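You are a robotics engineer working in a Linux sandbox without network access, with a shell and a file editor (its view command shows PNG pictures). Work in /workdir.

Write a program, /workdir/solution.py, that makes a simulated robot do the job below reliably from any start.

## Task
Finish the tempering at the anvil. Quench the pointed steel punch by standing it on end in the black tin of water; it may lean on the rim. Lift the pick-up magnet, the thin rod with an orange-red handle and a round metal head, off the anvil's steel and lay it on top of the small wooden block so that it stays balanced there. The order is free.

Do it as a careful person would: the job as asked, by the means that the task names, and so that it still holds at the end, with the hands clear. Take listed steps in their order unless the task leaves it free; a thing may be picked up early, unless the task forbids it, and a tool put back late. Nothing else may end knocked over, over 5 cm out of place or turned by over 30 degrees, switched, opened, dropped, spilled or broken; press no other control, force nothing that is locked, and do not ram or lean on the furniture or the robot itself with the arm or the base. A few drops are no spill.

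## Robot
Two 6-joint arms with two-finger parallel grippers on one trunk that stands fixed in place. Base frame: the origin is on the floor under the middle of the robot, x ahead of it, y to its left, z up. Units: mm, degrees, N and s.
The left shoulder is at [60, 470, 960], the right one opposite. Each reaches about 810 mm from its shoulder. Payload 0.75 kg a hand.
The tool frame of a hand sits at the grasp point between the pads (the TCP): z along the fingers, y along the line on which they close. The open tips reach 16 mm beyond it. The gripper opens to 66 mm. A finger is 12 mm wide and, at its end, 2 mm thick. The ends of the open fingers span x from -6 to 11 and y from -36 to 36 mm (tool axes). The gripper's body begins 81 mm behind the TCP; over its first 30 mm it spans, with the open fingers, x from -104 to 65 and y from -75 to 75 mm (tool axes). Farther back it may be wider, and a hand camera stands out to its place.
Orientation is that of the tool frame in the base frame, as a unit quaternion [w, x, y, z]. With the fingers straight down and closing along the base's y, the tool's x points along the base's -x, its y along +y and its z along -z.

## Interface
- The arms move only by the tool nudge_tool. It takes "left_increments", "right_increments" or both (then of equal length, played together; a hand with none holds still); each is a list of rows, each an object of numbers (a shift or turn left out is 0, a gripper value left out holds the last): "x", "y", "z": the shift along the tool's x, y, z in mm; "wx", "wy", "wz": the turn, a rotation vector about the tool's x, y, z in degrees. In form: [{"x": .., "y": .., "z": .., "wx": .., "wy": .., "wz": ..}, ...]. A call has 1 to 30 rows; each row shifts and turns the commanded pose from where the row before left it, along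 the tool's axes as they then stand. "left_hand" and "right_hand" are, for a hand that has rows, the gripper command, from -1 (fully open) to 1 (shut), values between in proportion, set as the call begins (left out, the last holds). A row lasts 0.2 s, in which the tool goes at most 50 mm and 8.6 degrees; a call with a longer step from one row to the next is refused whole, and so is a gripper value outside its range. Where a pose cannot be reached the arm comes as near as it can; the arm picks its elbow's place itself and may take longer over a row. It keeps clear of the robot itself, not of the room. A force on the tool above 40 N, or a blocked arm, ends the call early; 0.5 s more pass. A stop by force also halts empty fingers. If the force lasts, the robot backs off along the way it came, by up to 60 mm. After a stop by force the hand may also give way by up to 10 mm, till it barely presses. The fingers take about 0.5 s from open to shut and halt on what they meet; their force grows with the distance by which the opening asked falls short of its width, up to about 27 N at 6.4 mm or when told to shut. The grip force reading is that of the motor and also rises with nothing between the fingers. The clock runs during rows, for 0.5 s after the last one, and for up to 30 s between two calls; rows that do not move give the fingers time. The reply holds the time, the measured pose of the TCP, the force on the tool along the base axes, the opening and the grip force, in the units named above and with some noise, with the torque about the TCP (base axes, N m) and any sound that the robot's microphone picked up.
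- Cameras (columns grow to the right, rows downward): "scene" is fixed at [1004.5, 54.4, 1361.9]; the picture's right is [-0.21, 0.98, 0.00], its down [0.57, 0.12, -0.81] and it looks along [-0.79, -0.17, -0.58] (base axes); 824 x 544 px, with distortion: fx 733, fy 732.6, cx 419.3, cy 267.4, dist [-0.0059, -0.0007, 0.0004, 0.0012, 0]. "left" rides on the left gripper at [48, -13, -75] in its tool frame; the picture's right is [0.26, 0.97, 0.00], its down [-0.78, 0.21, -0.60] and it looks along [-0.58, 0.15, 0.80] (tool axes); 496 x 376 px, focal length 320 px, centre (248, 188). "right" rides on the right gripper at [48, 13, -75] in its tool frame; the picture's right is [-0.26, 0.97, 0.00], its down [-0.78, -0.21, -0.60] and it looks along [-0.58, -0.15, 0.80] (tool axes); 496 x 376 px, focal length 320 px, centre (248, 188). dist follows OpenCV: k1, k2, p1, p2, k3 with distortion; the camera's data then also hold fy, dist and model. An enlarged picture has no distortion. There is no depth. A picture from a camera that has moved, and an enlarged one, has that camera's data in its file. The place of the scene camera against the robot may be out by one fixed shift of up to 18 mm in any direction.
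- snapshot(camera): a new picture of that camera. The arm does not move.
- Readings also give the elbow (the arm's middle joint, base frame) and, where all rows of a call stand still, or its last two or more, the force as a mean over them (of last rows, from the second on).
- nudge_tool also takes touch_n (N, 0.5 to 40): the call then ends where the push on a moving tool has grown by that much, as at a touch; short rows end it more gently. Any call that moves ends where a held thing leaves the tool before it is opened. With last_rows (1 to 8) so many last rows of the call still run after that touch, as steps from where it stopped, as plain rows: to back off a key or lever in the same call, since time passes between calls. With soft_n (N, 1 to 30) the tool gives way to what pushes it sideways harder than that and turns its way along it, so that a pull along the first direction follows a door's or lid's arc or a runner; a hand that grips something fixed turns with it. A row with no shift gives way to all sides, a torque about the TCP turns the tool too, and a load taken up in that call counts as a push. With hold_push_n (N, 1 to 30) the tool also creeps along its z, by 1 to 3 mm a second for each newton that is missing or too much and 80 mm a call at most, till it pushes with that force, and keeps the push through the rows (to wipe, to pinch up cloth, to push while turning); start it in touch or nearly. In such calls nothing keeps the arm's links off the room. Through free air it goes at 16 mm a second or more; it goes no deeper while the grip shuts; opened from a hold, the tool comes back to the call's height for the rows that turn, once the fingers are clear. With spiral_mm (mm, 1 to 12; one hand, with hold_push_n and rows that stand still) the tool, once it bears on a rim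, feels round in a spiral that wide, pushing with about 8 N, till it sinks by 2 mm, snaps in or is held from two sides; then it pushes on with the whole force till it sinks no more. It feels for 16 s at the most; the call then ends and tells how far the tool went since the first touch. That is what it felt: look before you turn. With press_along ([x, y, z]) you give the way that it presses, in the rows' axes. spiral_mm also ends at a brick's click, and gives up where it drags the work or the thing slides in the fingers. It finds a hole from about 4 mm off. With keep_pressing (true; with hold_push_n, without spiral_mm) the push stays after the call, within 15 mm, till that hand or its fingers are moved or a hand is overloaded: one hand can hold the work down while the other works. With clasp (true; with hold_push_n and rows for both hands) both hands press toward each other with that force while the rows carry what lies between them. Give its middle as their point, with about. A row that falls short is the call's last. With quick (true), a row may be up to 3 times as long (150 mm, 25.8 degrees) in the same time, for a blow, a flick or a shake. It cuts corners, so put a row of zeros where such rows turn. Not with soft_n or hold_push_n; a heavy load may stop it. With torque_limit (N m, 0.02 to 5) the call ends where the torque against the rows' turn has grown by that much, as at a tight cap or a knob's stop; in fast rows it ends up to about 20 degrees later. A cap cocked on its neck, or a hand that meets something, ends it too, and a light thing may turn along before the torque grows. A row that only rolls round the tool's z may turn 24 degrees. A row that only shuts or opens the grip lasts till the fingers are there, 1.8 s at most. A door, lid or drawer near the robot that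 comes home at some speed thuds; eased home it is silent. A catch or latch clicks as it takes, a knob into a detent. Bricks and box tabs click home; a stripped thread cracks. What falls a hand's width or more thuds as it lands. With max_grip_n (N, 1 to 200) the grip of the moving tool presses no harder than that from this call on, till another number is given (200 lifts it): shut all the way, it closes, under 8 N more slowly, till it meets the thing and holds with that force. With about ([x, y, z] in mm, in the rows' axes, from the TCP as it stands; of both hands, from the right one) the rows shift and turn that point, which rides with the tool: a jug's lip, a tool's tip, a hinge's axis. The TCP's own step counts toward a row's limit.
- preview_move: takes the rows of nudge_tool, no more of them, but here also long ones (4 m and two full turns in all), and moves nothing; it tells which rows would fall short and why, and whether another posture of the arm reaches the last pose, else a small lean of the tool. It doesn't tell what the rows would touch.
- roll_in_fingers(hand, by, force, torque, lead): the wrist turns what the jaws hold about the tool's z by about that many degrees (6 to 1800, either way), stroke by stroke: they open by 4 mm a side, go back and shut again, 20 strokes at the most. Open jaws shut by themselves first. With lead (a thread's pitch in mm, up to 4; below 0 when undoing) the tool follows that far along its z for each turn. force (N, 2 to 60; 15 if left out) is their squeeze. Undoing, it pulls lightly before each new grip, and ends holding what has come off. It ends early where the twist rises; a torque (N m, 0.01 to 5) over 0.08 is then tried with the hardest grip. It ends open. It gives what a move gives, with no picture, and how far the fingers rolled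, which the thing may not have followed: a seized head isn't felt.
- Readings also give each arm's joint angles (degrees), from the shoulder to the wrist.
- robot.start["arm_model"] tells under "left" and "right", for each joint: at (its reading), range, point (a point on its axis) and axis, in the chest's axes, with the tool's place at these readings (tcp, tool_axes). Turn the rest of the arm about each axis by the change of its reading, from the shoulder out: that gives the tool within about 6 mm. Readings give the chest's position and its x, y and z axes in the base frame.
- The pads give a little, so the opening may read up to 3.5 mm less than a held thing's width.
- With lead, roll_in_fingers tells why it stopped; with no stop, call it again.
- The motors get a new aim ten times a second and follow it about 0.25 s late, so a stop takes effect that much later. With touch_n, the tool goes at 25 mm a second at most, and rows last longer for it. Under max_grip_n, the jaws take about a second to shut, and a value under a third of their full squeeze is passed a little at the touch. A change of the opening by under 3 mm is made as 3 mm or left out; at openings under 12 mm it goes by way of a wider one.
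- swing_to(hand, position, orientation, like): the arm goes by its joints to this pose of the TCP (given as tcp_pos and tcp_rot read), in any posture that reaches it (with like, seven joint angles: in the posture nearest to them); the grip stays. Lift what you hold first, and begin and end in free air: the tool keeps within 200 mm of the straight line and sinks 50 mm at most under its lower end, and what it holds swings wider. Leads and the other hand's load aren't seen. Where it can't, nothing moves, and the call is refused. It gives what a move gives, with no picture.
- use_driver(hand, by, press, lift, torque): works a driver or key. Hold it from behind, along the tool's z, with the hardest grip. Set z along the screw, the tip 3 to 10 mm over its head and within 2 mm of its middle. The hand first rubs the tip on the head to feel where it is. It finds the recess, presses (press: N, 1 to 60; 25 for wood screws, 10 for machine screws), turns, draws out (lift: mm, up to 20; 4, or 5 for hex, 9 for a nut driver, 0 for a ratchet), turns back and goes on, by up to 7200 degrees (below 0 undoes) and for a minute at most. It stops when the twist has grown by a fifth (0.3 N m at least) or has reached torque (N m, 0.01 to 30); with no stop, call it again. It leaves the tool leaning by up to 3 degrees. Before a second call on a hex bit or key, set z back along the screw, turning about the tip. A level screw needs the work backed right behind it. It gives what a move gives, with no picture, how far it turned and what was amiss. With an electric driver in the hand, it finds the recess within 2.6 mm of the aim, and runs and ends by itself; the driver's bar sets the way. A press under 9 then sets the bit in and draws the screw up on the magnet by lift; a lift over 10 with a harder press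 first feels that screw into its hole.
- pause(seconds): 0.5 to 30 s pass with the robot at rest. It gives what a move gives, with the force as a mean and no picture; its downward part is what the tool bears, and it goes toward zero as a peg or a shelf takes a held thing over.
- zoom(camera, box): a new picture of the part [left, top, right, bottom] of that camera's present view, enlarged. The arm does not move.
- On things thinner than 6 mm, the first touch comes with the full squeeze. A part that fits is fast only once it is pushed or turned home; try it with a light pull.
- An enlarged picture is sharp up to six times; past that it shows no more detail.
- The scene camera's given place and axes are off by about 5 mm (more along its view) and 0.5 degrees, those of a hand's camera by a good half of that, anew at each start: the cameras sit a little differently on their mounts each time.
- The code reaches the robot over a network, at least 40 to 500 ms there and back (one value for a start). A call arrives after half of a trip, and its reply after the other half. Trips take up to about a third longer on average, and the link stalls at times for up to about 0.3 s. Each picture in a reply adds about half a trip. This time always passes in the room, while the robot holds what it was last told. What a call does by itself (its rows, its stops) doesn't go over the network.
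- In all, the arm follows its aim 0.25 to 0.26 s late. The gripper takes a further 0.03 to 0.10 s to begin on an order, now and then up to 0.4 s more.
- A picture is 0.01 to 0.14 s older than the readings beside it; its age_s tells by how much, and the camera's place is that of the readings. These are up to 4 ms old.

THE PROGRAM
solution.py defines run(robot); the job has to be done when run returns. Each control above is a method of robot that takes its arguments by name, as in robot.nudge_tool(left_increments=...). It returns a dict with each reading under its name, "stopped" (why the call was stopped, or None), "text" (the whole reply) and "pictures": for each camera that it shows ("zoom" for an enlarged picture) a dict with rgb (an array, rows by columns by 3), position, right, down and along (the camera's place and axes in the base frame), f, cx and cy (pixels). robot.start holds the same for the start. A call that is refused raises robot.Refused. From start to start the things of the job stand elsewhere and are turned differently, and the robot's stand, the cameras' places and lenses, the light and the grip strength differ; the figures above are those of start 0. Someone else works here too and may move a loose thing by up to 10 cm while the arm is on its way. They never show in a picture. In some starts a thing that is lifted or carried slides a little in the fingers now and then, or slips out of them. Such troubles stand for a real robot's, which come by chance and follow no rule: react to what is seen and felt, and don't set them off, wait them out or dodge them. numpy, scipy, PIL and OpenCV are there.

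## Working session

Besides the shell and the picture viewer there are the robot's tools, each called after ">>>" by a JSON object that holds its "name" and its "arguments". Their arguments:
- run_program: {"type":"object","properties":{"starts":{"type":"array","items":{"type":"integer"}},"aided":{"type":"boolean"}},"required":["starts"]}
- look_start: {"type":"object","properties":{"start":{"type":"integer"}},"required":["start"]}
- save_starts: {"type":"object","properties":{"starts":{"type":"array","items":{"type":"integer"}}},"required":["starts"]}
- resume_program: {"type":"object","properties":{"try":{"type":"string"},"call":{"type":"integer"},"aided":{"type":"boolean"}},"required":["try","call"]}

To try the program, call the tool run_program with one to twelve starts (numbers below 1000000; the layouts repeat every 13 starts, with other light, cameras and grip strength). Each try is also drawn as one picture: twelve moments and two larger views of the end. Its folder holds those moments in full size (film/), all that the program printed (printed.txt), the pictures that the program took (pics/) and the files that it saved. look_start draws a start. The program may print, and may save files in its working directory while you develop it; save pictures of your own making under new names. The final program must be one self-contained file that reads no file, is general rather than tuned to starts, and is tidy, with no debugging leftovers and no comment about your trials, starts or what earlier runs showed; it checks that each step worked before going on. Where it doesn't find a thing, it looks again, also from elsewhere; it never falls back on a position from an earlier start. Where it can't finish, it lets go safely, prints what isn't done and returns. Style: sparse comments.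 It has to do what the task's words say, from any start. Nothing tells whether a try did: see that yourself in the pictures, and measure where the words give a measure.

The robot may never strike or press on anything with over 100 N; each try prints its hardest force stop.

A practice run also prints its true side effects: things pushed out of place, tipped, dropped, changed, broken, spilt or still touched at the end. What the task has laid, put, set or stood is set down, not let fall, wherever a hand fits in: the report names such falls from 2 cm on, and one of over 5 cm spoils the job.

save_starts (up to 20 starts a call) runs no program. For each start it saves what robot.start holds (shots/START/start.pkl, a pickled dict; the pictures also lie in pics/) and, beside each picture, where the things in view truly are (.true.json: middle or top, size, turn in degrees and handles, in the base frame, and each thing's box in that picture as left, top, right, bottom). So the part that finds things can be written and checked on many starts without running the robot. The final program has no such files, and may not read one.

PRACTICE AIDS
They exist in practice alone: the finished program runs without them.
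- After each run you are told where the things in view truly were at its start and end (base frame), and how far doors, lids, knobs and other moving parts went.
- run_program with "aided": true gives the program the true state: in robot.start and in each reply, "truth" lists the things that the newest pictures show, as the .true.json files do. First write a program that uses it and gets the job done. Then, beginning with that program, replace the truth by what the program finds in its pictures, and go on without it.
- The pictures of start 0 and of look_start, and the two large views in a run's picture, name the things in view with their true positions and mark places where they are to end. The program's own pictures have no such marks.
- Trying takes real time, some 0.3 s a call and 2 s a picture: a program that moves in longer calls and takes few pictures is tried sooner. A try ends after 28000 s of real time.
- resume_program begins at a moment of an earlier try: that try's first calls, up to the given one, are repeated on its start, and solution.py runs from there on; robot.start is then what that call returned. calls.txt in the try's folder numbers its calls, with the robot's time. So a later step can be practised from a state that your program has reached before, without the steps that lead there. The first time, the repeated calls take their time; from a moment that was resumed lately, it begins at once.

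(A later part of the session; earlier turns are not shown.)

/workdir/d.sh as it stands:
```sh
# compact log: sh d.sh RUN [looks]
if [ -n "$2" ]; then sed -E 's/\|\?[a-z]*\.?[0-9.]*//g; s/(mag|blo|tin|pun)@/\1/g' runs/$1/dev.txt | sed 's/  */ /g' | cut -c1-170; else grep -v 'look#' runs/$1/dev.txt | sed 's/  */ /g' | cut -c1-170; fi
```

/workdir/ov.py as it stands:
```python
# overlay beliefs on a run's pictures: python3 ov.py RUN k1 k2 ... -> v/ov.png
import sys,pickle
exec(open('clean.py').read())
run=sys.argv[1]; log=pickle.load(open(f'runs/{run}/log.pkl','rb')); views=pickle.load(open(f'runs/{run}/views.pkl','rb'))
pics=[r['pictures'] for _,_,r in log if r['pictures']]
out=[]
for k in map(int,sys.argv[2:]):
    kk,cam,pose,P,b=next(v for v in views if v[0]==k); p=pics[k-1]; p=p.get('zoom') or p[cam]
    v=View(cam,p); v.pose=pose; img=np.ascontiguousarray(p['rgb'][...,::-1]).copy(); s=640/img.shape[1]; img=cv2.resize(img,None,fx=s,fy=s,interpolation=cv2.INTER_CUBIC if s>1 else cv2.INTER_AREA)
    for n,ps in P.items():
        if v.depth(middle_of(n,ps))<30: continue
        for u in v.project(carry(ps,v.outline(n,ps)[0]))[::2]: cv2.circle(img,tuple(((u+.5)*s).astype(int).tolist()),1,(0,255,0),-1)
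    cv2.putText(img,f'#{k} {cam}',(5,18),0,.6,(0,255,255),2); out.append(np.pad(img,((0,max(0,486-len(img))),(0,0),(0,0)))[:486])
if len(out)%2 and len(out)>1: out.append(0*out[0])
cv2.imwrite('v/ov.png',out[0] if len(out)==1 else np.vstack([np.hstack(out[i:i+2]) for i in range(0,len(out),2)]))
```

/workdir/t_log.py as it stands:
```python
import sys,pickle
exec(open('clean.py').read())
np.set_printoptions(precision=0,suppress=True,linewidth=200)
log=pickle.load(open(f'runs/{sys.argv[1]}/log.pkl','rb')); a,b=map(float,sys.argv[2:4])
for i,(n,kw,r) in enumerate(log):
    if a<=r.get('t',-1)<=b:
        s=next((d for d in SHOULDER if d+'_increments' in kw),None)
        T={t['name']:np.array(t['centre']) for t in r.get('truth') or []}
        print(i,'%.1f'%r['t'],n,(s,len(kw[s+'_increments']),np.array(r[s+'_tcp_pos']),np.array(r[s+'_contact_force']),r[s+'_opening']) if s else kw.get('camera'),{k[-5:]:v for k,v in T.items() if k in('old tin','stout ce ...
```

>>> {"name": "run_program", "arguments": {"starts": [186,187,188,189,190,191,192,193,194,195,196,197], "aided": true}}

```text
start 186: the program ran to its end; ended at 264 s after 126 calls; force stops 0; side effects: none; picture: runs/025_start186/film.png
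truly, at the start (base frame, mm): stout centre punch middle [492.0, -43.0, 731.0], turned 106.0 degrees; old tin middle [507.0, 152.0, 764.0], turned -170.0 degrees; pick-up magnet middle [548.0, -11.0, 728.0], turned 6.0 degrees; timber block middle [532.0, -168.0, 750.0], turned 110.0 degrees; magnet inner tube middle [552.0, -39.0, 728.0], slid to 74.0 (shut 0.0, open 74.0); magnet handle middle [555.0, -67.0, 728.0], slid to 85.0 (shut 0.0, open 85.0)
truly, at the end (base frame, mm): stout centre punch middle [524.0, 133.0, 780.0], turned 132.0 degrees; old tin middle [511.0, 147.0, 764.0], turned -170.0 degrees; pick-up magnet middle [552.0, -151.0, 788.0], turned -40.0 degrees; timber block middle [532.0, -168.0, 750.0], turned 110.0 degrees; gas forge plug middle [562.0, -505.0, 930.0], turned 90.0 degrees; magnet handle middle [515.0, -195.0, 788.0], slid to 85.0 (shut 0.0, open 85.0); gas forge cord middle [665.0, -531.0, 820.0]; magnet inner tube middle [533.0, -173.0, 788.0], slid to 74.0 (shut 0.0, open 74.0)
truly, parts that move: magnet inner tube slides from 0 (shut) to 74 (open) mm: 74 at the start, 74 to 74 on the way, 74 at the end; magnet handle slides from 0 (shut) to 85 (open) mm: 85 at the start, 85 to 85 on the way, 85 at the end
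inject: moved magnet
the magnet isn't under the hand
The magnet is in its place.
The punch is in its place.

start 187: the program ran to its end; ended at 287 s after 126 calls; force stops 0; side effects: none; picture: runs/025_start187/film.png
truly, at the start (base frame, mm): stout centre punch middle [445.0, 30.0, 731.0], turned 90.0 degrees; old tin middle [478.0, 177.0, 764.0], turned -66.0 degrees; pick-up magnet middle [498.0, 39.0, 728.0], turned 6.0 degrees; timber block middle [482.0, -110.0, 750.0], turned -131.0 degrees; magnet handle middle [505.0, -17.0, 728.0], slid to 85.0 (shut 0.0, open 85.0); magnet inner tube middle [502.0, 11.0, 728.0], slid to 74.0 (shut 0.0, open 74.0); gas forge plug middle [512.0, -455.0, 930.0], turned 90.0 degrees
truly, at the end (base frame, mm): stout centre punch middle [480.0, 170.0, 769.0], turned 31.0 degrees; old tin middle [477.0, 172.0, 764.0], turned -64.0 degrees; pick-up magnet middle [497.0, -89.0, 788.0], turned -30.0 degrees; timber block middle [482.0, -110.0, 750.0], turned -131.0 degrees; gas forge plug middle [512.0, -455.0, 930.0], turned 90.0 degrees; gas forge cord middle [615.0, -481.0, 820.0]; magnet handle middle [469.0, -139.0, 788.0], slid to 85.0 (shut 0.0, open 85.0)
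truly, parts that move: magnet handle slides from 0 (shut) to 85 (open) mm: 85 at the start, 85 to 85 on the way, 85 at the end; magnet inner tube slides from 0 (shut) to 74 (open) mm: 74 at the start, 74 to 74 on the way, 74 at the end
inject: moved block
the block has moved
The magnet is in its place.
The punch is in its place.

start 188: the program ran to its end; ended at 342 s after 140 calls; force stops 0; side effects: none; picture: runs/025_start188/film.png
truly, at the start (base frame, mm): stout centre punch middle [445.0, 30.0, 731.0], turned 90.0 degrees; old tin middle [475.0, 160.0, 764.0], turned -69.0 degrees; pick-up magnet middle [498.0, 39.0, 728.0], turned 6.0 degrees; timber block middle [485.0, -120.0, 750.0], turned 90.0 degrees; magnet handle middle [505.0, -17.0, 728.0], slid to 85.0 (shut 0.0, open 85.0)
truly, at the end (base frame, mm): stout centre punch middle [478.0, 152.0, 769.0], turned 26.0 degrees; old tin middle [475.0, 155.0, 764.0], turned -66.0 degrees; pick-up magnet middle [503.0, -102.0, 788.0], turned -40.0 degrees; timber block middle [485.0, -120.0, 750.0], turned 90.0 degrees; gas forge cord middle [615.0, -481.0, 820.0]; magnet handle middle [466.0, -146.0, 788.0], slid to 85.0 (shut 0.0, open 85.0)
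truly, parts that move: magnet handle slides from 0 (shut) to 85 (open) mm: 85 at the start, 85 to 85 on the way, 85 at the end; magnet inner tube slides from 0 (shut) to 74 (open) mm: 74 at the start, 74 to 74 on the way, 74 at the end
inject: moved punch
the punch has moved
the punch has moved
The magnet is in its place.
The punch is in its place.

start 189: the program ran to its end; ended at 358 s after 164 calls; force stops 0; side effects: none; picture: runs/025_start189/film.png
truly, at the start (base frame, mm): stout centre punch middle [495.0, 69.0, 731.0], turned 101.0 degrees; old tin middle [500.0, 205.0, 764.0], turned 169.0 degrees; pick-up magnet middle [548.0, 39.0, 728.0], turned 6.0 degrees; timber block middle [513.0, -110.0, 750.0], turned 146.0 degrees; magnet handle middle [555.0, -17.0, 728.0], slid to 85.0 (shut 0.0, open 85.0); magnet inner tube middle [552.0, 11.0, 728.0], slid to 74.0 (shut 0.0, open 74.0)
truly, at the end (base frame, mm): stout centre punch middle [498.0, 219.0, 769.0], turned 10.0 degrees; old tin middle [496.0, 221.0, 764.0], turned 180.0 degrees; pick-up magnet middle [504.0, -92.0, 788.0], turned -159.0 degrees; timber block middle [512.0, -111.0, 750.0], turned 146.0 degrees
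truly, parts that move: magnet handle slides from 0 (shut) to 85 (open) mm: 85 at the start, 85 to 85 on the way, 85 at the end; magnet inner tube slides from 0 (shut) to 74 (open) mm: 74 at the start, 74 to 74 on the way, 74 at the end
inject: moved tin
the tin has moved
the punch has moved
The magnet is in its place.
The punch is in its place.

start 190: the program ran to its end; ended at 436 s after 186 calls; force stops 0; side effects: pickup magnet was dropped, not set down; picture: runs/025_start190/film.png
truly, at the start (base frame, mm): stout centre punch middle [445.0, 30.0, 731.0], turned 90.0 degrees; old tin middle [452.0, 165.0, 764.0], turned 67.0 degrees; pick-up magnet middle [498.0, 39.0, 728.0], turned 6.0 degrees; timber block middle [462.0, -82.0, 750.0], turned -73.0 degrees; magnet handle middle [505.0, -17.0, 728.0], slid to 85.0 (shut 0.0, open 85.0); magnet inner tube middle [502.0, 11.0, 728.0], slid to 74.0 (shut 0.0, open 74.0); gas forge plug middle [512.0, -455.0, 930.0], turned 90.0 degrees
truly, at the end (base frame, mm): stout centre punch middle [433.0, 156.0, 780.0], turned 21.0 degrees; old tin middle [451.0, 163.0, 764.0], turned 66.0 degrees; timber block middle [462.0, -82.0, 750.0], turned -73.0 degrees; gas forge plug middle [512.0, -455.0, 930.0], turned 90.0 degrees; gas forge cord middle [615.0, -481.0, 820.0]
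truly, parts that move: magnet handle slides from 0 (shut) to 85 (open) mm: 85 at the start, 85 to 85 on the way, 85 at the end; magnet inner tube slides from 0 (shut) to 74 (open) mm: 74 at the start, 74 to 74 on the way, 74 at the end
inject: dropped magnet
the magnet slipped out of the fingers
the magnet can't be made out
the magnet can't be made out
the magnet can't be made out
the magnet can't be made out
the magnet can't be made out
The magnet is NOT in its place.
The punch is in its place.

start 191: the program ran to its end; ended at 419 s after 168 calls; force stops 0; side effects: none; picture: runs/025_start191/film.png
truly, at the start (base frame, mm): stout centre punch middle [499.0, -49.0, 731.0], turned -94.0 degrees; old tin middle [534.0, 133.0, 764.0], turned -129.0 degrees; pick-up magnet middle [548.0, -11.0, 728.0], turned 6.0 degrees; timber block middle [528.0, -246.0, 750.0], turned 173.0 degrees
truly, at the end (base frame, mm): stout centre punch middle [543.0, 126.0, 770.0], turned -134.0 degrees; old tin middle [540.0, 131.0, 764.0], turned -132.0 degrees; pick-up magnet middle [548.0, -228.0, 788.0], turned -50.0 degrees; timber block middle [528.0, -246.0, 750.0], turned 173.0 degrees; gas forge plug middle [562.0, -505.0, 930.0], turned 90.0 degrees; magnet handle middle [504.0, -265.0, 788.0], slid to 85.0 (shut 0.0, open 85.0); gas forge cord middle [665.0, -531.0, 820.0]
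truly, parts that move: magnet handle slides from 0 (shut) to 85 (open) mm: 85 at the start, 85 to 85 on the way, 85 at the end; magnet inner tube slides from 0 (shut) to 74 (open) mm: 74 at the start, 74 to 74 on the way, 74 at the end
inject: dropped punch
the punch slipped out of the fingers
the punch has moved
The magnet is in its place.
The punch is in its place.

start 192: the program ran to its end; ended at 436 s after 182 calls; force stops 0; side effects: none; picture: runs/025_start192/film.png
truly, at the start (base frame, mm): stout centre punch middle [445.0, 30.0, 731.0], turned 90.0 degrees; old tin middle [482.0, 184.0, 764.0], turned 134.0 degrees; pick-up magnet middle [498.0, 39.0, 728.0], turned 6.0 degrees; timber block middle [534.0, -172.0, 750.0], turned -13.0 degrees; magnet handle middle [505.0, -17.0, 728.0], slid to 85.0 (shut 0.0, open 85.0)
truly, at the end (base frame, mm): stout centre punch middle [484.0, 176.0, 769.0], turned 28.0 degrees; old tin middle [481.0, 178.0, 764.0], turned 138.0 degrees; pick-up magnet middle [498.0, 39.0, 728.0], turned 6.0 degrees; timber block middle [534.0, -172.0, 750.0], turned -13.0 degrees; gas forge cord middle [615.0, -481.0, 820.0]
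truly, parts that move: magnet handle slides from 0 (shut) to 85 (open) mm: 85 at the start, 85 to 85 on the way, 85 at the end; magnet inner tube slides from 0 (shut) to 74 (open) mm: 74 at the start, 74 to 74 on the way, 74 at the end
inject: moved magnet
the magnet isn't under the hand
the magnet isn't under the hand
the magnet isn't under the hand
the magnet has moved
the magnet isn't under the hand
the magnet has moved
the magnet has moved
the magnet has moved
The magnet is NOT in its place.
The punch is in its place.

start 193: the program ran to its end; ended at 292 s after 137 calls; force stops 0; side effects: none; picture: runs/025_start193/film.png
truly, at the start (base frame, mm): stout centre punch middle [445.0, -70.0, 731.0], turned 90.0 degrees; old tin middle [495.0, 59.0, 764.0], turned -98.0 degrees; pick-up magnet middle [498.0, -61.0, 728.0], turned 6.0 degrees; timber block middle [492.0, -300.0, 750.0], turned 50.0 degrees; magnet inner tube middle [502.0, -89.0, 728.0], slid to 74.0 (shut 0.0, open 74.0); magnet handle middle [505.0, -117.0, 728.0], slid to 85.0 (shut 0.0, open 85.0)
truly, at the end (base frame, mm): stout centre punch middle [494.0, 59.0, 769.0], turned 120.0 degrees; old tin middle [495.0, 58.0, 764.0], turned -98.0 degrees; pick-up magnet middle [512.0, -285.0, 788.0], turned -51.0 degrees; timber block middle [492.0, -300.0, 750.0], turned 50.0 degrees; gas forge plug middle [512.0, -555.0, 930.0], turned 90.0 degrees; magnet handle middle [468.0, -321.0, 788.0], slid to 85.0 (shut 0.0, open 85.0); gas forge cord middle [615.0, -581.0, 820.0]
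truly, parts that move: magnet inner tube slides from 0 (shut) to 74 (open) mm: 74 at the start, 74 to 74 on the way, 74 at the end; magnet handle slides from 0 (shut) to 85 (open) mm: 85 at the start, 85 to 85 on the way, 85 at the end
inject: moved block
the block has moved
The magnet is in its place.
The punch is in its place.

start 194: the program ran to its end; ended at 276 s after 121 calls; force stops 0; side effects: none; picture: runs/025_start194/film.png
truly, at the start (base frame, mm): stout centre punch middle [445.0, 30.0, 731.0], turned 90.0 degrees; old tin middle [450.0, 176.0, 764.0], turned 35.0 degrees; pick-up magnet middle [498.0, 40.0, 728.0], turned 6.0 degrees; timber block middle [533.0, -125.0, 750.0], turned 164.0 degrees; magnet handle middle [505.0, -17.0, 728.0], slid to 85.0 (shut 0.0, open 85.0)
truly, at the end (base frame, mm): stout centre punch middle [429.0, 172.0, 780.0], turned 14.0 degrees; old tin middle [449.0, 175.0, 764.0], turned 34.0 degrees; pick-up magnet middle [546.0, -104.0, 788.0], turned -31.0 degrees; timber block middle [533.0, -125.0, 750.0], turned 164.0 degrees; gas forge cord middle [615.0, -480.0, 820.0]; magnet handle middle [517.0, -153.0, 788.0], slid to 85.0 (shut 0.0, open 85.0)
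truly, parts that move: magnet handle slides from 0 (shut) to 85 (open) mm: 85 at the start, 85 to 85 on the way, 85 at the end; magnet inner tube slides from 0 (shut) to 74 (open) mm: 74 at the start, 74 to 74 on the way, 74 at the end
inject: moved punch
the punch isn't under the hand
The magnet is in its place.
The punch is in its place.

start 195: the program ran to its end; ended at 368 s after 142 calls; force stops 0; side effects: none; picture: runs/025_start195/film.png
truly, at the start (base frame, mm): stout centre punch middle [445.0, -20.0, 731.0], turned 90.0 degrees; old tin middle [478.0, 128.0, 764.0], turned -156.0 degrees; pick-up magnet middle [498.0, -11.0, 728.0], turned 6.0 degrees; timber block middle [514.0, -268.0, 750.0], turned 133.0 degrees; gas forge plug middle [512.0, -505.0, 930.0], turned 90.0 degrees; magnet handle middle [505.0, -67.0, 728.0], slid to 85.0 (shut 0.0, open 85.0); magnet inner tube middle [502.0, -39.0, 728.0], slid to 74.0 (shut 0.0, open 74.0); gas forge cord middle [615.0, -531.0, 820.0]
truly, at the end (base frame, mm): stout centre punch middle [476.0, 127.0, 769.0], turned 124.0 degrees; old tin middle [478.0, 126.0, 764.0], turned -157.0 degrees; pick-up magnet middle [513.0, -243.0, 788.0], turned 10.0 degrees; timber block middle [514.0, -268.0, 750.0], turned 133.0 degrees; magnet handle middle [522.0, -300.0, 788.0], slid to 85.0 (shut 0.0, open 85.0); magnet inner tube middle [518.0, -272.0, 788.0], slid to 74.0 (shut 0.0, open 74.0); gas forge cord middle [615.0, -531.0, 820.0]
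truly, parts that move: magnet handle slides from 0 (shut) to 85 (open) mm: 85 at the start, 85 to 85 on the way, 85 at the end; magnet inner tube slides from 0 (shut) to 74 (open) mm: 74 at the start, 74 to 74 on the way, 74 at the end
inject: moved tin
the tin has moved
The magnet is in its place.
The punch is in its place.

start 196: the program ran to its end; ended at 302 s after 143 calls; force stops 0; side effects: none; picture: runs/025_start196/film.png
truly, at the start (base frame, mm): stout centre punch middle [445.0, -20.0, 731.0], turned 90.0 degrees; old tin middle [441.0, 118.0, 764.0], turned -84.0 degrees; pick-up magnet middle [498.0, -11.0, 728.0], turned 6.0 degrees; timber block middle [505.0, -264.0, 750.0], turned 171.0 degrees; gas forge plug middle [512.0, -505.0, 930.0], turned 90.0 degrees; magnet handle middle [505.0, -67.0, 728.0], slid to 85.0 (shut 0.0, open 85.0)
truly, at the end (base frame, mm): stout centre punch middle [445.0, 111.0, 769.0], turned 25.0 degrees; old tin middle [441.0, 114.0, 764.0], turned -80.0 degrees; pick-up magnet middle [499.0, -241.0, 788.0], turned 21.0 degrees; timber block middle [506.0, -263.0, 750.0], turned 171.0 degrees; magnet handle middle [519.0, -295.0, 788.0], slid to 85.0 (shut 0.0, open 85.0); magnet inner tube middle [509.0, -268.0, 788.0], slid to 74.0 (shut 0.0, open 74.0); gas forge cord middle [615.0, -531.0, 820.0]
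truly, parts that move: magnet handle slides from 0 (shut) to 85 (open) mm: 85 at the start, 85 to 85 on the way, 85 at the end; magnet inner tube slides from 0 (shut) to 74 (open) mm: 74 at the start, 74 to 74 on the way, 74 at the end
inject: dropped magnet
the magnet slipped out of the fingers
The magnet is in its place.
The punch is in its place.

start 197: the program ran to its end; ended at 268 s after 109 calls; force stops 0; side effects: none; picture: runs/025_start197/film.png
truly, at the start (base frame, mm): stout centre punch middle [432.0, -26.0, 731.0], turned -81.0 degrees; old tin middle [461.0, 133.0, 764.0], turned -47.0 degrees; pick-up magnet middle [498.0, -10.0, 728.0], turned 6.0 degrees; timber block middle [494.0, -261.0, 750.0], turned -31.0 degrees; gas forge plug middle [512.0, -505.0, 930.0], turned 90.0 degrees; magnet inner tube middle [502.0, -39.0, 728.0], slid to 74.0 (shut 0.0, open 74.0); magnet handle middle [505.0, -67.0, 728.0], slid to 85.0 (shut 0.0, open 85.0)
truly, at the end (base frame, mm): stout centre punch middle [464.0, 135.0, 769.0], turned -99.0 degrees; old tin middle [465.0, 136.0, 764.0], turned -50.0 degrees; pick-up magnet middle [498.0, -236.0, 788.0], turned 0.0 degrees; timber block middle [494.0, -261.0, 750.0], turned -31.0 degrees; gas forge plug middle [512.0, -505.0, 930.0], turned 90.0 degrees; magnet handle middle [498.0, -293.0, 788.0], slid to 85.0 (shut 0.0, open 85.0); gas forge cord middle [615.0, -530.0, 820.0]
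truly, parts that move: magnet inner tube slides from 0 (shut) to 74 (open) mm: 74 at the start, 74 to 74 on the way, 74 at the end; magnet handle slides from 0 (shut) to 85 (open) mm: 85 at the start, 85 to 85 on the way, 85 at the end
inject: dropped punch
the punch slipped out of the fingers
The magnet is in its place.
The punch is in its place.
```

```bash
cd /workdir && python3 t_rel.py 025 | cut -c1-200; sed -E 's/  */ /g; s/(blo|tin|pun)@[a-z]\[[^]]*\] ?//g; s/\|\?apun[0-9.-]*//g' runs/025_start192/dev.txt | cut -c1-150 | sed -n '4,40p'
```

```text
025_start186  lean 14 tip along -2 side -1 z 2 | (-15,-3,783) (-15,-3,780) (-15,-3,780) (-15,-3,780) (-16,-3,780) (-19,-2,780) (-19,-0,780)o (-19,-2,780)
025_start187  lean 14 tip along 4 side -4 z 3 | (-9,-3,780) (-9,-3,780) (-9,-3,780) (-9,-4,780) (-8,-5,780) (-15,-5,778) (1,-3,769)o (1,-3,769)
025_start188  lean 12 tip along -5 side -4 z 2 | (-15,-2,781) (-15,-2,780) (-16,-3,780) (-16,-4,780) (-17,-4,780) (-18,-5,780) (1,-4,769)o (0,-4,769)
025_start189  lean 14 tip along 4 side -1 z 4 | (-9,-1,780) (-9,-1,780) (-9,-1,780) (-9,-2,780) (-9,-2,780) (-18,-3,783) (0,-4,769)o (1,-3,769)
025_start190  lean 13 tip along -3 side -0 z 5 | (-13,1,781) (-13,0,781) (-13,0,781) (-13,0,781) (-14,0,781) (-20,-0,780) (-20,-0,780)o (-19,1,780)
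025_start191  lean 90 tip along 230 side -105 z 10 | (173,-103,731)o (173,-103,731) (173,-103,731) (173,-103,731) (173,-103,731) (173,-103,731)
025_start192  lean 12 tip along -4 side -4 z 2 | (-10,-1,780) (-11,-0,780) (-11,-1,780) (-13,-3,779) (-12,-4,779) (-14,-5,779) (1,-4,769)o (1,-3,769)
025_start193  lean 14 tip along 4 side 2 z 4 | (-9,1,783) (-8,1,780) (-8,1,780) (-10,1,780) (-9,1,780) (-15,0,778) (2,1,769)o (1,0,769)
025_start194  lean 14 tip along -1 side 0 z 3 | (-13,2,781) (-13,2,781) (-13,2,780) (-13,2,780) (-14,1,781) (-20,1,780) (-20,1,780)o (-20,1,780)
025_start195  lean 13 tip along 2 side 1 z 2 | (-8,1,783) (-8,1,781) (-9,2,780) (-10,1,780) (-10,1,780) (-16,2,779) (2,1,769)o (2,1,769)
025_start196  lean 14 tip along 1 side -2 z 1 | (-8,-3,782) (-8,-3,780) (-9,-4,780) (-10,-4,780) (-12,-4,780) (-17,-6,780) (0,-4,769)o (1,-5,769)
025_start197  lean 15 tip along 6 side 3 z 1 | (-10,0,780) (-9,1,780) (-9,2,780) (-9,3,780) (-9,3,781) (-16,4,780) (1,-1,769)o (1,-1,769)
 9 look#4 scene mag.72 tin.64 pun.71||?amag.72|?amag.65 => mag@a[0,6,0] lead 0.68 0.77
 9 INJECT moved magnet [ 7.1 -84.4 0. ]
 9 grip magnet right s=95 a=12 r=0 flip=True lee 6
 26 look#5 right blo.89 mag.12 pun.78|blo.88 pun.76||?amag.47|?amag.45|?amag.27 => mag@a[6,-79,0] lead 0.68 0.77
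 26 TROUBLE the magnet isn't under the hand
 33 look#6 scene blo.83 tin.63 pun.69||?amag.72|?amag.73|?amag.41|?amag.22|?amag.72|?amag.73 => mag@a[0,5,0] lead 0.23 0.95
 33 grip magnet right s=81 a=36 r=-10 flip=False lee 6
 40 look#7 right tin.55 pun.63 mag.28|tin.55 pun.63| => mag@a[-2,2,0] lead 0.23 0.95
 40 TROUBLE the magnet isn't under the hand
 46 look#8 scene blo.82 tin.63 pun.69||?amag.41|?amag.46|?amag.68|?amag.69|?amag.44 => mag@a[12,-108,0] lead 0.12 1.08
 54 look#9 right blo.15 pun.29 mag.66|mag.68||?amag.90|?amag.69|?amag.50|?amag.29|?amag.90|?amag.69 => mag@a[11,-104,-1] lead 0.08 0.10
 71 look#10 left blo.87 pun.27 mag.50|blo.87 mag.49||?ablo.87|?ablo.25|?amag.59|?amag.71|?amag.16|?amag.96|?amag.59 => mag@a[-2,4,-1] lead 0.09 0.10
 81 look#11 scene blo.86 tin.69 pun.36 mag.73|blo.86 tin.69 mag.73||?amag.46|?amag.26|?amag.19|?amag.73|?amag.65 => mag@a[-1,2,-1] lead 0.34 0.27
 81 grip magnet right s=81 a=36 r=-10 flip=False lee 6
 90 look#12 right tin.38 mag.16|||?atin.48 => mag@a[-2,2,-1] lead 0.34 0.27
 90 TROUBLE the magnet isn't under the hand
 90 grip punch right s=54 a=18 r=-5 flip=False lee 6
 102 look#13 right tin.53 pun.33|tin.57| => lead 0.34 0.00
 102 look#14 scene tin.65 pun.28|tin.36||?amag.52|?amag.48|?amag.33|?amag.52|?amag.45 => mag@a[2,-46,0] lead 0.08 0.27
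 112 sink 32 False at [ 0.4 1.2 32.3] rot 0.2 Fmax 23
 112 look#15 right tin.60 pun.62| => mag@a[2,-46,-1] lead 0.08 0.27
 112 look#16 scene tin.62 pun.75 mag.40|tin.62 pun.74||?amag.40|?amag.33|?amag.21 => mag@a[2,-46,-1] lead 0.08 0.27
 118 sink 20 False at [ 1. -0.7 17.7] rot 0.3 Fmax 7
 123 sink 2.5 True at [2.7 1.5 3.2] rot 0.6 Fmax 26
 125 shut 22.3
 129 look#17 right |pun.74|pun.74|pun.61|pun.30|pun.33 => mag@a[2,-46,-1] lead 0.08 0.27
 129 place punch N O N E
 138 sink 4 False at [-1.5 0.6 2.1] rot 0.2 Fmax 14
 147 sink -8 True at [ 1.5 3.5 -0.4] rot 0.5 Fmax 26
 155 look#18 right tin.59 pun.47||?tpun.31|?tpun.25|?tpun.47 => mag@a[2,-46,-1] lead 0.08 0.27
 155 look#19 scene tin.71 pun.71 mag.40|tin.71 pun.71||?amag.40|?amag.21|?amag.24 => mag@a[2,-46,-1] lead 0.08 0.54
 155 grip punch right s=23 a=36 r=-0 flip=False lee 13
 172 look#20 right tin.58 pun.58||?tpun.33|?tpun.26 => mag@a[2,-46,-1] lead 0.08 0.54
 172 look#21 scene tin.65 pun.75 mag.41|tin.65 pun.75||?amag.39|?amag.38|?amag.22 => mag@a[2,-46,-1] lead 0.08 0.54
 182 sink 32 False at [ 1.1 -0.8 32.4] rot 0.3 Fmax 24
 182 look#22 right tin.47 pun.67| => mag@a[2,-46,-1] lead 0.08 0.54
 182 look#23 scene tin.66 mag.45||?amag.49|?amag.56 => mag@a[2,-47,-1] lead 0.18 0.54
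```

```bash
cd /workdir && python3 ov.py 025_start192 5 6 7 12
```

```text
(no output)
```

View /workdir/v/ov.png

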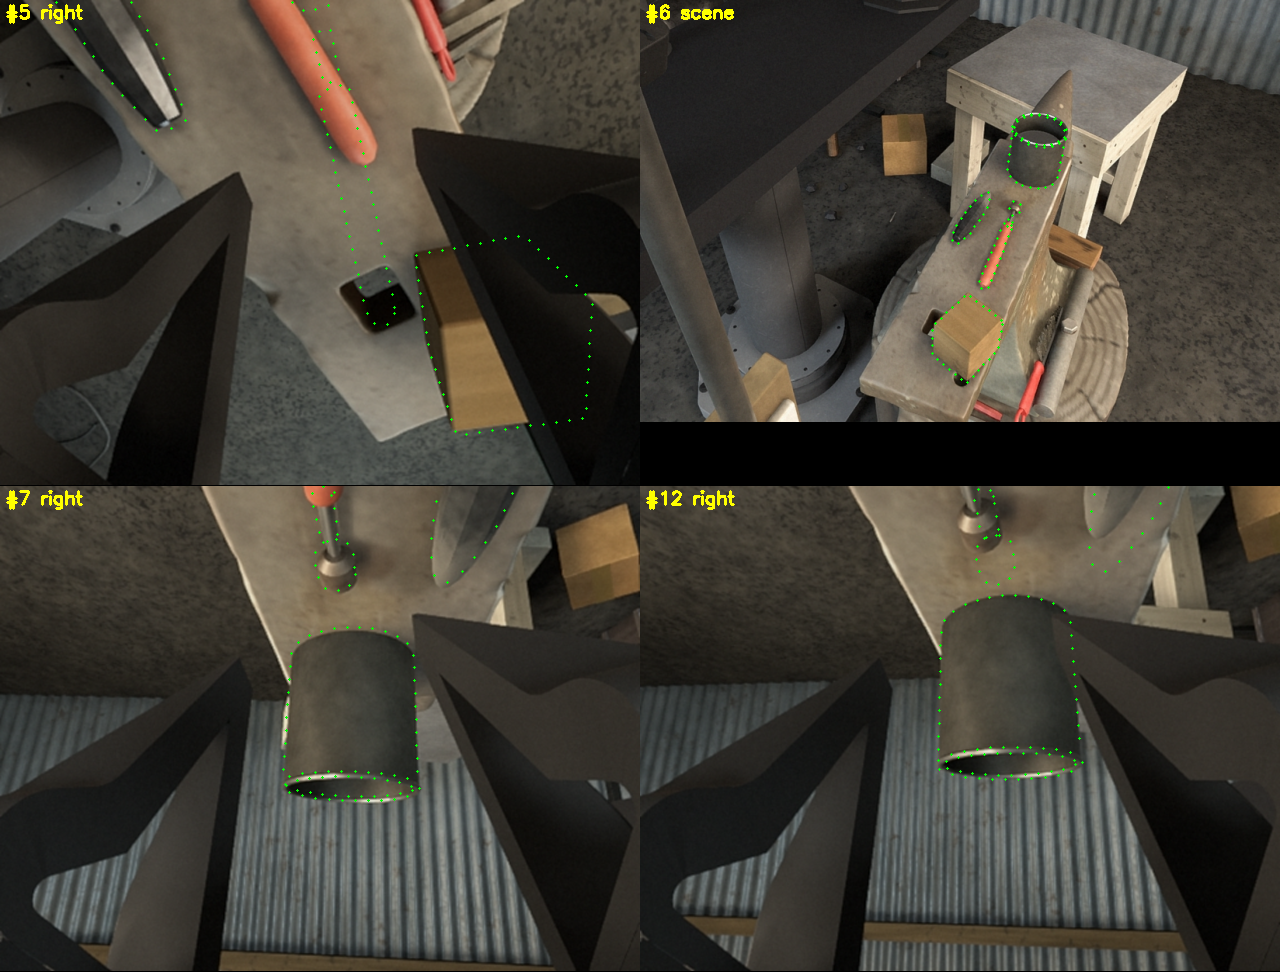

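```bash
cd /workdir && python3 t_log.py 025_start190 40 75 | cut -c1-190 | tail -9; sh d.sh 025_start189 | tail -14; python3 t_log.py 025_start189 195 290 | sed -E "s/array//g; s/, 'andle.*//; s/  */ /g" | awk 'NR%2==1' | cut -c1-150 | head -14
```

```text
20 44.9 nudge_tool ('right', 2, array([498.,   6., 741.]), array([18., 21.,  0.]), 14.2) {'punch': array([445.,  30., 731.]), 'd tin': array([452., 165., 764.]), 'andle': array([507., -17., 
21 48.4 nudge_tool ('right', 14, array([497.,   6., 771.]), array([-14., -17.,   2.]), 14.2) {'punch': array([445.,  30., 731.]), 'd tin': array([452., 165., 764.]), 'andle': array([506., -1
23 53.0 nudge_tool ('right', 14, array([492., -13., 836.]), array([13., 15.,  1.]), 14.2) {'punch': array([445.,  30., 731.]), 'd tin': array([452., 165., 764.]), 'andle': array([495., -37.,
24 54.7 nudge_tool ('right', 4, array([492., -14., 834.]), array([ 5.,  6., -0.]), 33.2) {'punch': array([445.,  30., 731.]), 'd tin': array([452., 165., 764.])} 
25 56.4 nudge_tool ('right', 4, array([492., -14., 834.]), array([7., 9., 1.]), 0.0) {'punch': array([445.,  30., 731.]), 'd tin': array([452., 165., 764.])} 
26 61.5 nudge_tool ('right', 22, array([452., -90., 839.]), array([16., 17., -3.]), 0.0) {'punch': array([445.,  30., 731.]), 'd tin': array([452., 165., 764.])} 
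27 65.3 nudge_tool ('right', 15, array([ 352., -425., 1104.]), array([12.,  4.,  8.]), 0.0) {'punch': array([445.,  30., 731.]), 'd tin': array([452., 165., 764.])} 
29 69.8 nudge_tool ('right', 15, array([389., -48., 947.]), array([-15., -23.,  -5.]), 0.0) {'punch': array([445.,  30., 731.]), 'd tin': array([452., 165., 764.])} 
30 71.3 nudge_tool ('right', 2, array([390., -47., 947.]), array([-3., -6.,  1.]), 65.7) {'punch': array([445.,  30., 731.]), 'd tin': array([452., 165., 764.])} 
 212 sink 2.5 False at [1. 0.2 0.9] rot 0.3 Fmax 22
 214 shut 21.8
 218 place punch anvil [504. 104. 731.] h=30 lean 90
 229 sink 18 False at [-0.2 1.8 14.8] rot 0.2 Fmax 26
 234 sink -8 True at [ 3.4 -0.5 0.1] rot 0.9 Fmax 26
 244 grip punch left s=25 a=42 r=-0 flip=True lee 7
 272 sink 32 False at [-0.5 -1.1 33. ] rot 0.5 Fmax 18
 279 sink 20 False at [-0.3 1.3 19.9] rot 0.4 Fmax 18
 282 sink 2.5 False at [ 1. -1.8 0.9] rot 0.3 Fmax 25
 285 shut 21.8
 293 place punch tin [495. 217. 785.] h=30 lean 14
 309 sink 18 False at [ 0.2 -0. 17. ] rot 0.1 Fmax 15
 314 sink -8 True at [-1.4 -1.1 -1. ] rot 0.4 Fmax 19
 353 calls 165 cpu 130
88 198.3 nudge_tool ('left', 4, ([503., 106., 803.]), ([ 5., -3., 5.]), 51.8) {'punch': ([506., 108., 731.]), 'd tin': ([496., 225., 764.])
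90 201.0 nudge_tool ('left', 3, ([502., 107., 768.]), ([ 2., -1., 6.]), 51.8) {'punch': ([506., 108., 731.]), 'd tin': ([496., 225., 764.])
94 207.8 nudge_tool ('left', 4, ([503., 106., 758.]), ([-3., 1., 4.]), 40.0) {'punch': ([506., 108., 731.]), 'd tin': ([496., 225., 764.])
96 210.6 nudge_tool ('left', 3, ([504., 107., 741.]), ([-12., 12., 6.]), 40.0) {'punch': ([506., 108., 731.]), 'd tin': ([496., 225., 764.])
98 212.8 nudge_tool ('left', 3, ([506., 108., 739.]), ([ 4., -4., -2.]), 40.0) {'punch': ([506., 108., 731.]), 'd tin': ([496., 225., 764.])
100 218.1 nudge_tool ('left', 17, ([504., 108., 768.]), ([ 17., -17., -12.]), 21.8) {'punch': ([506., 107., 760.]), 'd tin': ([496., 225., 764.])
105 229.4 nudge_tool ('left', 8, ([500., 114., 754.]), ([-18., 16., 3.]), 21.8) {'punch': ([503., 112., 746.]), 'd tin': ([496., 225., 764.])
107 232.1 nudge_tool ('left', 3, ([504., 112., 741.]), ([ 1., -0., 2.]), 21.8) {'punch': ([506., 110., 733.]), 'd tin': ([496., 225., 764.])
109 234.2 nudge_tool ('left', 2, ([504., 112., 740.]), ([-11., 10., 7.]), 21.8) {'punch': ([507., 110., 731.]), 'd tin': ([496., 225., 764.])
113 239.6 nudge_tool ('left', 6, ([505., 112., 739.]), ([ 7., -6., 0.]), 32.6) {'punch': ([507., 110., 731.]), 'd tin': ([496., 225., 764.])
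117 261.2 nudge_tool ('left', 7, ([486., 97., 826.]), ([ 6., -7., 2.]), 32.6) {'punch': ([507., 110., 731.]), 'd tin': ([496., 225., 764.])
121 268.4 nudge_tool ('left', 5, ([483., 99., 804.]), ([-7., 11., 5.]), 51.5) {'punch': ([507., 110., 731.]), 'd tin': ([496., 225., 764.])
123 271.5 nudge_tool ('left', 4, ([484., 98., 769.]), ([-6., 9., 6.]), 51.5) {'punch': ([507., 110., 731.]), 'd tin': ([496., 225., 764.])
127 278.7 nudge_tool ('left', 4, ([484., 100., 756.]), ([-5., 8., 4.]), 39.7) {'punch': ([507., 110., 731.]), 'd tin': ([496., 225., 764.])
```

View /workdir/runs/025_start190/film.png

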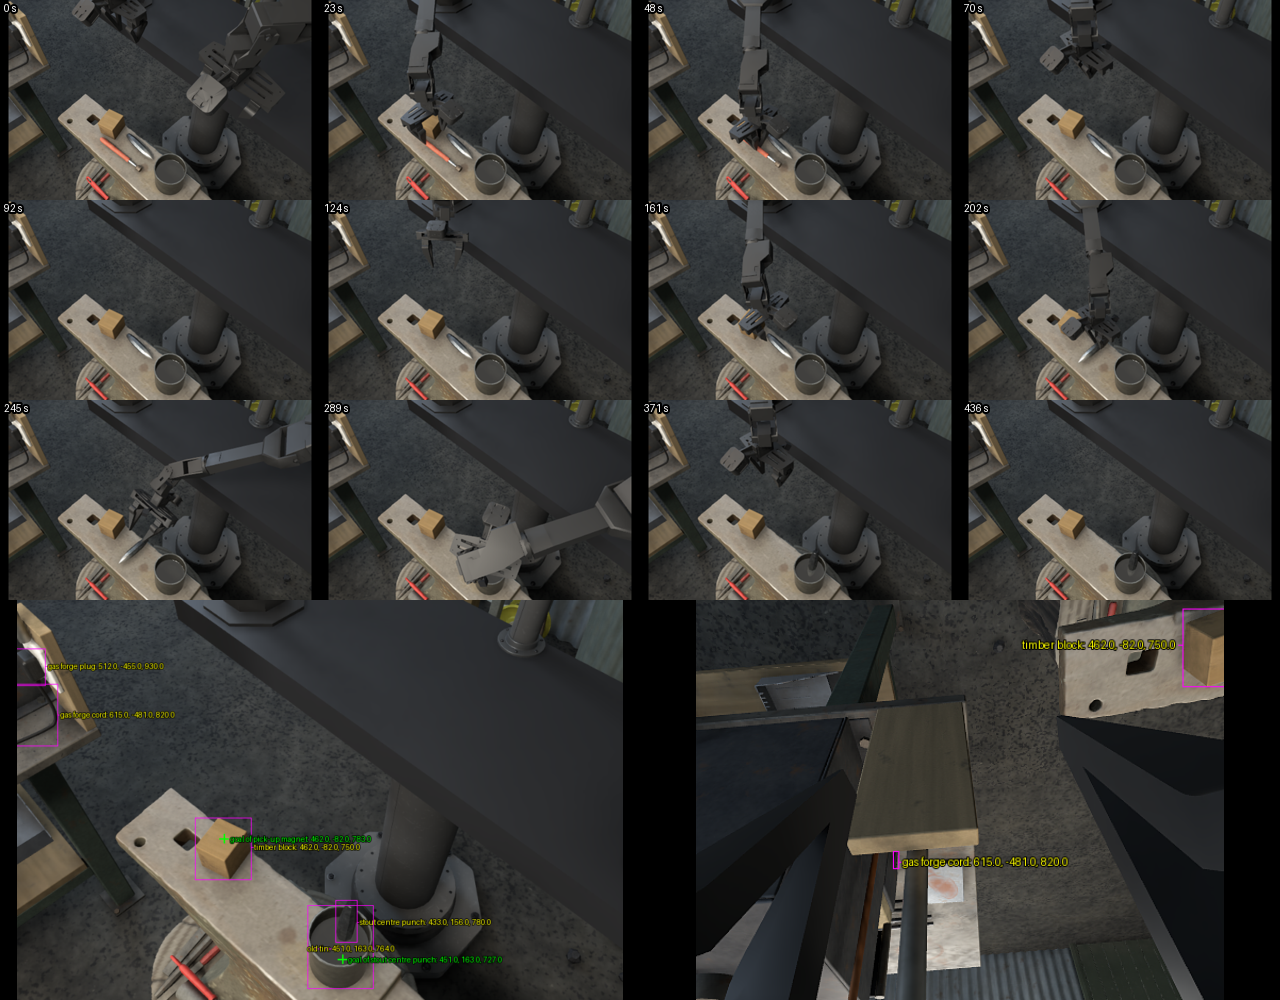

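```bash
cd /workdir; ls; wc -l src/*; cat build.sh; grep -n "lean - " src/e_plan.py; grep -n "def take_in" -A60 src/f_job.py
```

```text
build.sh
clean.py
d.sh
e.py
ed.py
inject.py
kin.py
last.sh
old
ov.py
pics
runs
sheet.py
shots
solution.py
src
src_bak5
src_bak6
start0
study.py
t_fine.py
t_finger.py
t_first.py
t_first2.py
t_first3.py
t_fit.py
t_grips.py
t_hand.py
t_head.py
t_joint.py
t_log.py
t_map.py
t_model.py
t_moved.py
t_over.py
t_park.py
t_path.py
t_plan.py
t_point.py
t_pose.py
t_q.py
t_rel.py
t_route.py
t_search.py
t_shape.py
t_slide.py
t_swing.py
t_tau.py
u.py
v
x_exp.py
xlib.py
  202 src/a_base.py
  223 src/b_view.py
  204 src/c_belief.py
  141 src/d_arm.py
  211 src/e_plan.py
  513 src/f_job.py
   72 src/z_dev.py
 1566 total
cd /workdir; cat src/[a-f]_*.py > clean.py; if [ "$1" = final ]; then cp clean.py solution.py; else cat clean.py src/z_dev.py > solution.py; fi; python3 -c "import solution" && wc -l solution.py
95:            costs = np.minimum(((lean - 14) / 7) ** 2, 2.2) + ((gap - 3) / 12) ** 2
152:    def take_in(self, view, *doubted):
153-        """Draw the estimate to a picture; gives the things that it bears out."""
154-        for name in self.belief.where:
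155-            self.belief.loosen(name, IN_HAND if self.in_hand(name) else flat_spread(name, 0.7, 0.5))
156-        self.belief.settle(view)
157-        fits, good = {}, []
158-        for held in (False, True):
159-            before = self.belief
160-            self.belief, fit = before.fitted(view, [name for name in before.where if self.in_hand(name) == held])
161-            borne_out = [name for name in fit if fit[name] > FITS[name]]
162-            if len(borne_out) < len(fit):
163-                self.belief = before.fitted(view, borne_out)[0]
164-            fits, good = fits | fit, good + borne_out
165-        for name in good:
166-            self.seen_by[name].add(view.camera)
167-        for name in SHAPES:
168-            if fits.get(name, 1) < 0.7 * FITS[name]:
169-                self.seen_by[name].clear()
170-            if not self.seen_by[name]:
171-                found = self.find(view, name, self.area(name))
172-            elif name in fits and (name in doubted or name not in good):
173-                lone = name in LENGTH and name in good and self.seen_by[name] == {"scene"}
174-                found = self.find(view, name, self.area(name, np.inf if lone else 70), fits[name])
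175-            else:
176-                continue
177-            good += [name] * found
178-        for name in LENGTH:
179-            if name in good and self.belief.where[name] == "anvil":
180-                self.weigh_ends(view, name)
181-        return good
182-
183-    def deny(self, name):
184-        """Drop a thing that has proved not to be where it seemed to; only a hand's camera may find it there again."""
185-        pose = self.belief.pose(name)
186-        self.denied += [(name, pose), (name, reversed_rod(name, pose))] if name in LENGTH else [(name, pose)]
187-        self.footprints[name].clear()
188-        self.lose(name)
189-        for side in SHOULDER:
190-            if not self.belief.held_by(side):
191-                self.belief.reset(side, ARM_SPREAD)
192-
193-    def lose(self, name):
194-        self.belief.forget(name)
195-        self.seen_by[name].clear()
196-
197-    def places_of(self, names):
198-        """Points at which to look for these things: their own, or else all over the anvil."""
199-        if all(name in self.belief.where for name in names):
200-            return np.vstack([key_points(name, self.belief.pose(name)) for name in names])
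201-        area = self.area()
202-        return grid(np.linspace(*area[:2], 5)[1:-1], np.linspace(*area[2:], 9)[1:-1], (self.belief.level(),))
203-
204-    def look(self, camera, *names):
205-        """One picture of these things from where that camera is."""
206-        return self.take_in(self.picture(camera, self.places_of(names)), *names)
207-
208-    def travel(self, side, tool):
209-        """Take an empty hand to a tool pose; tells whether there was a free way."""
210-        try:
211-            path = self.planner.route(side, tool, 40)
212-        except Trouble:
```

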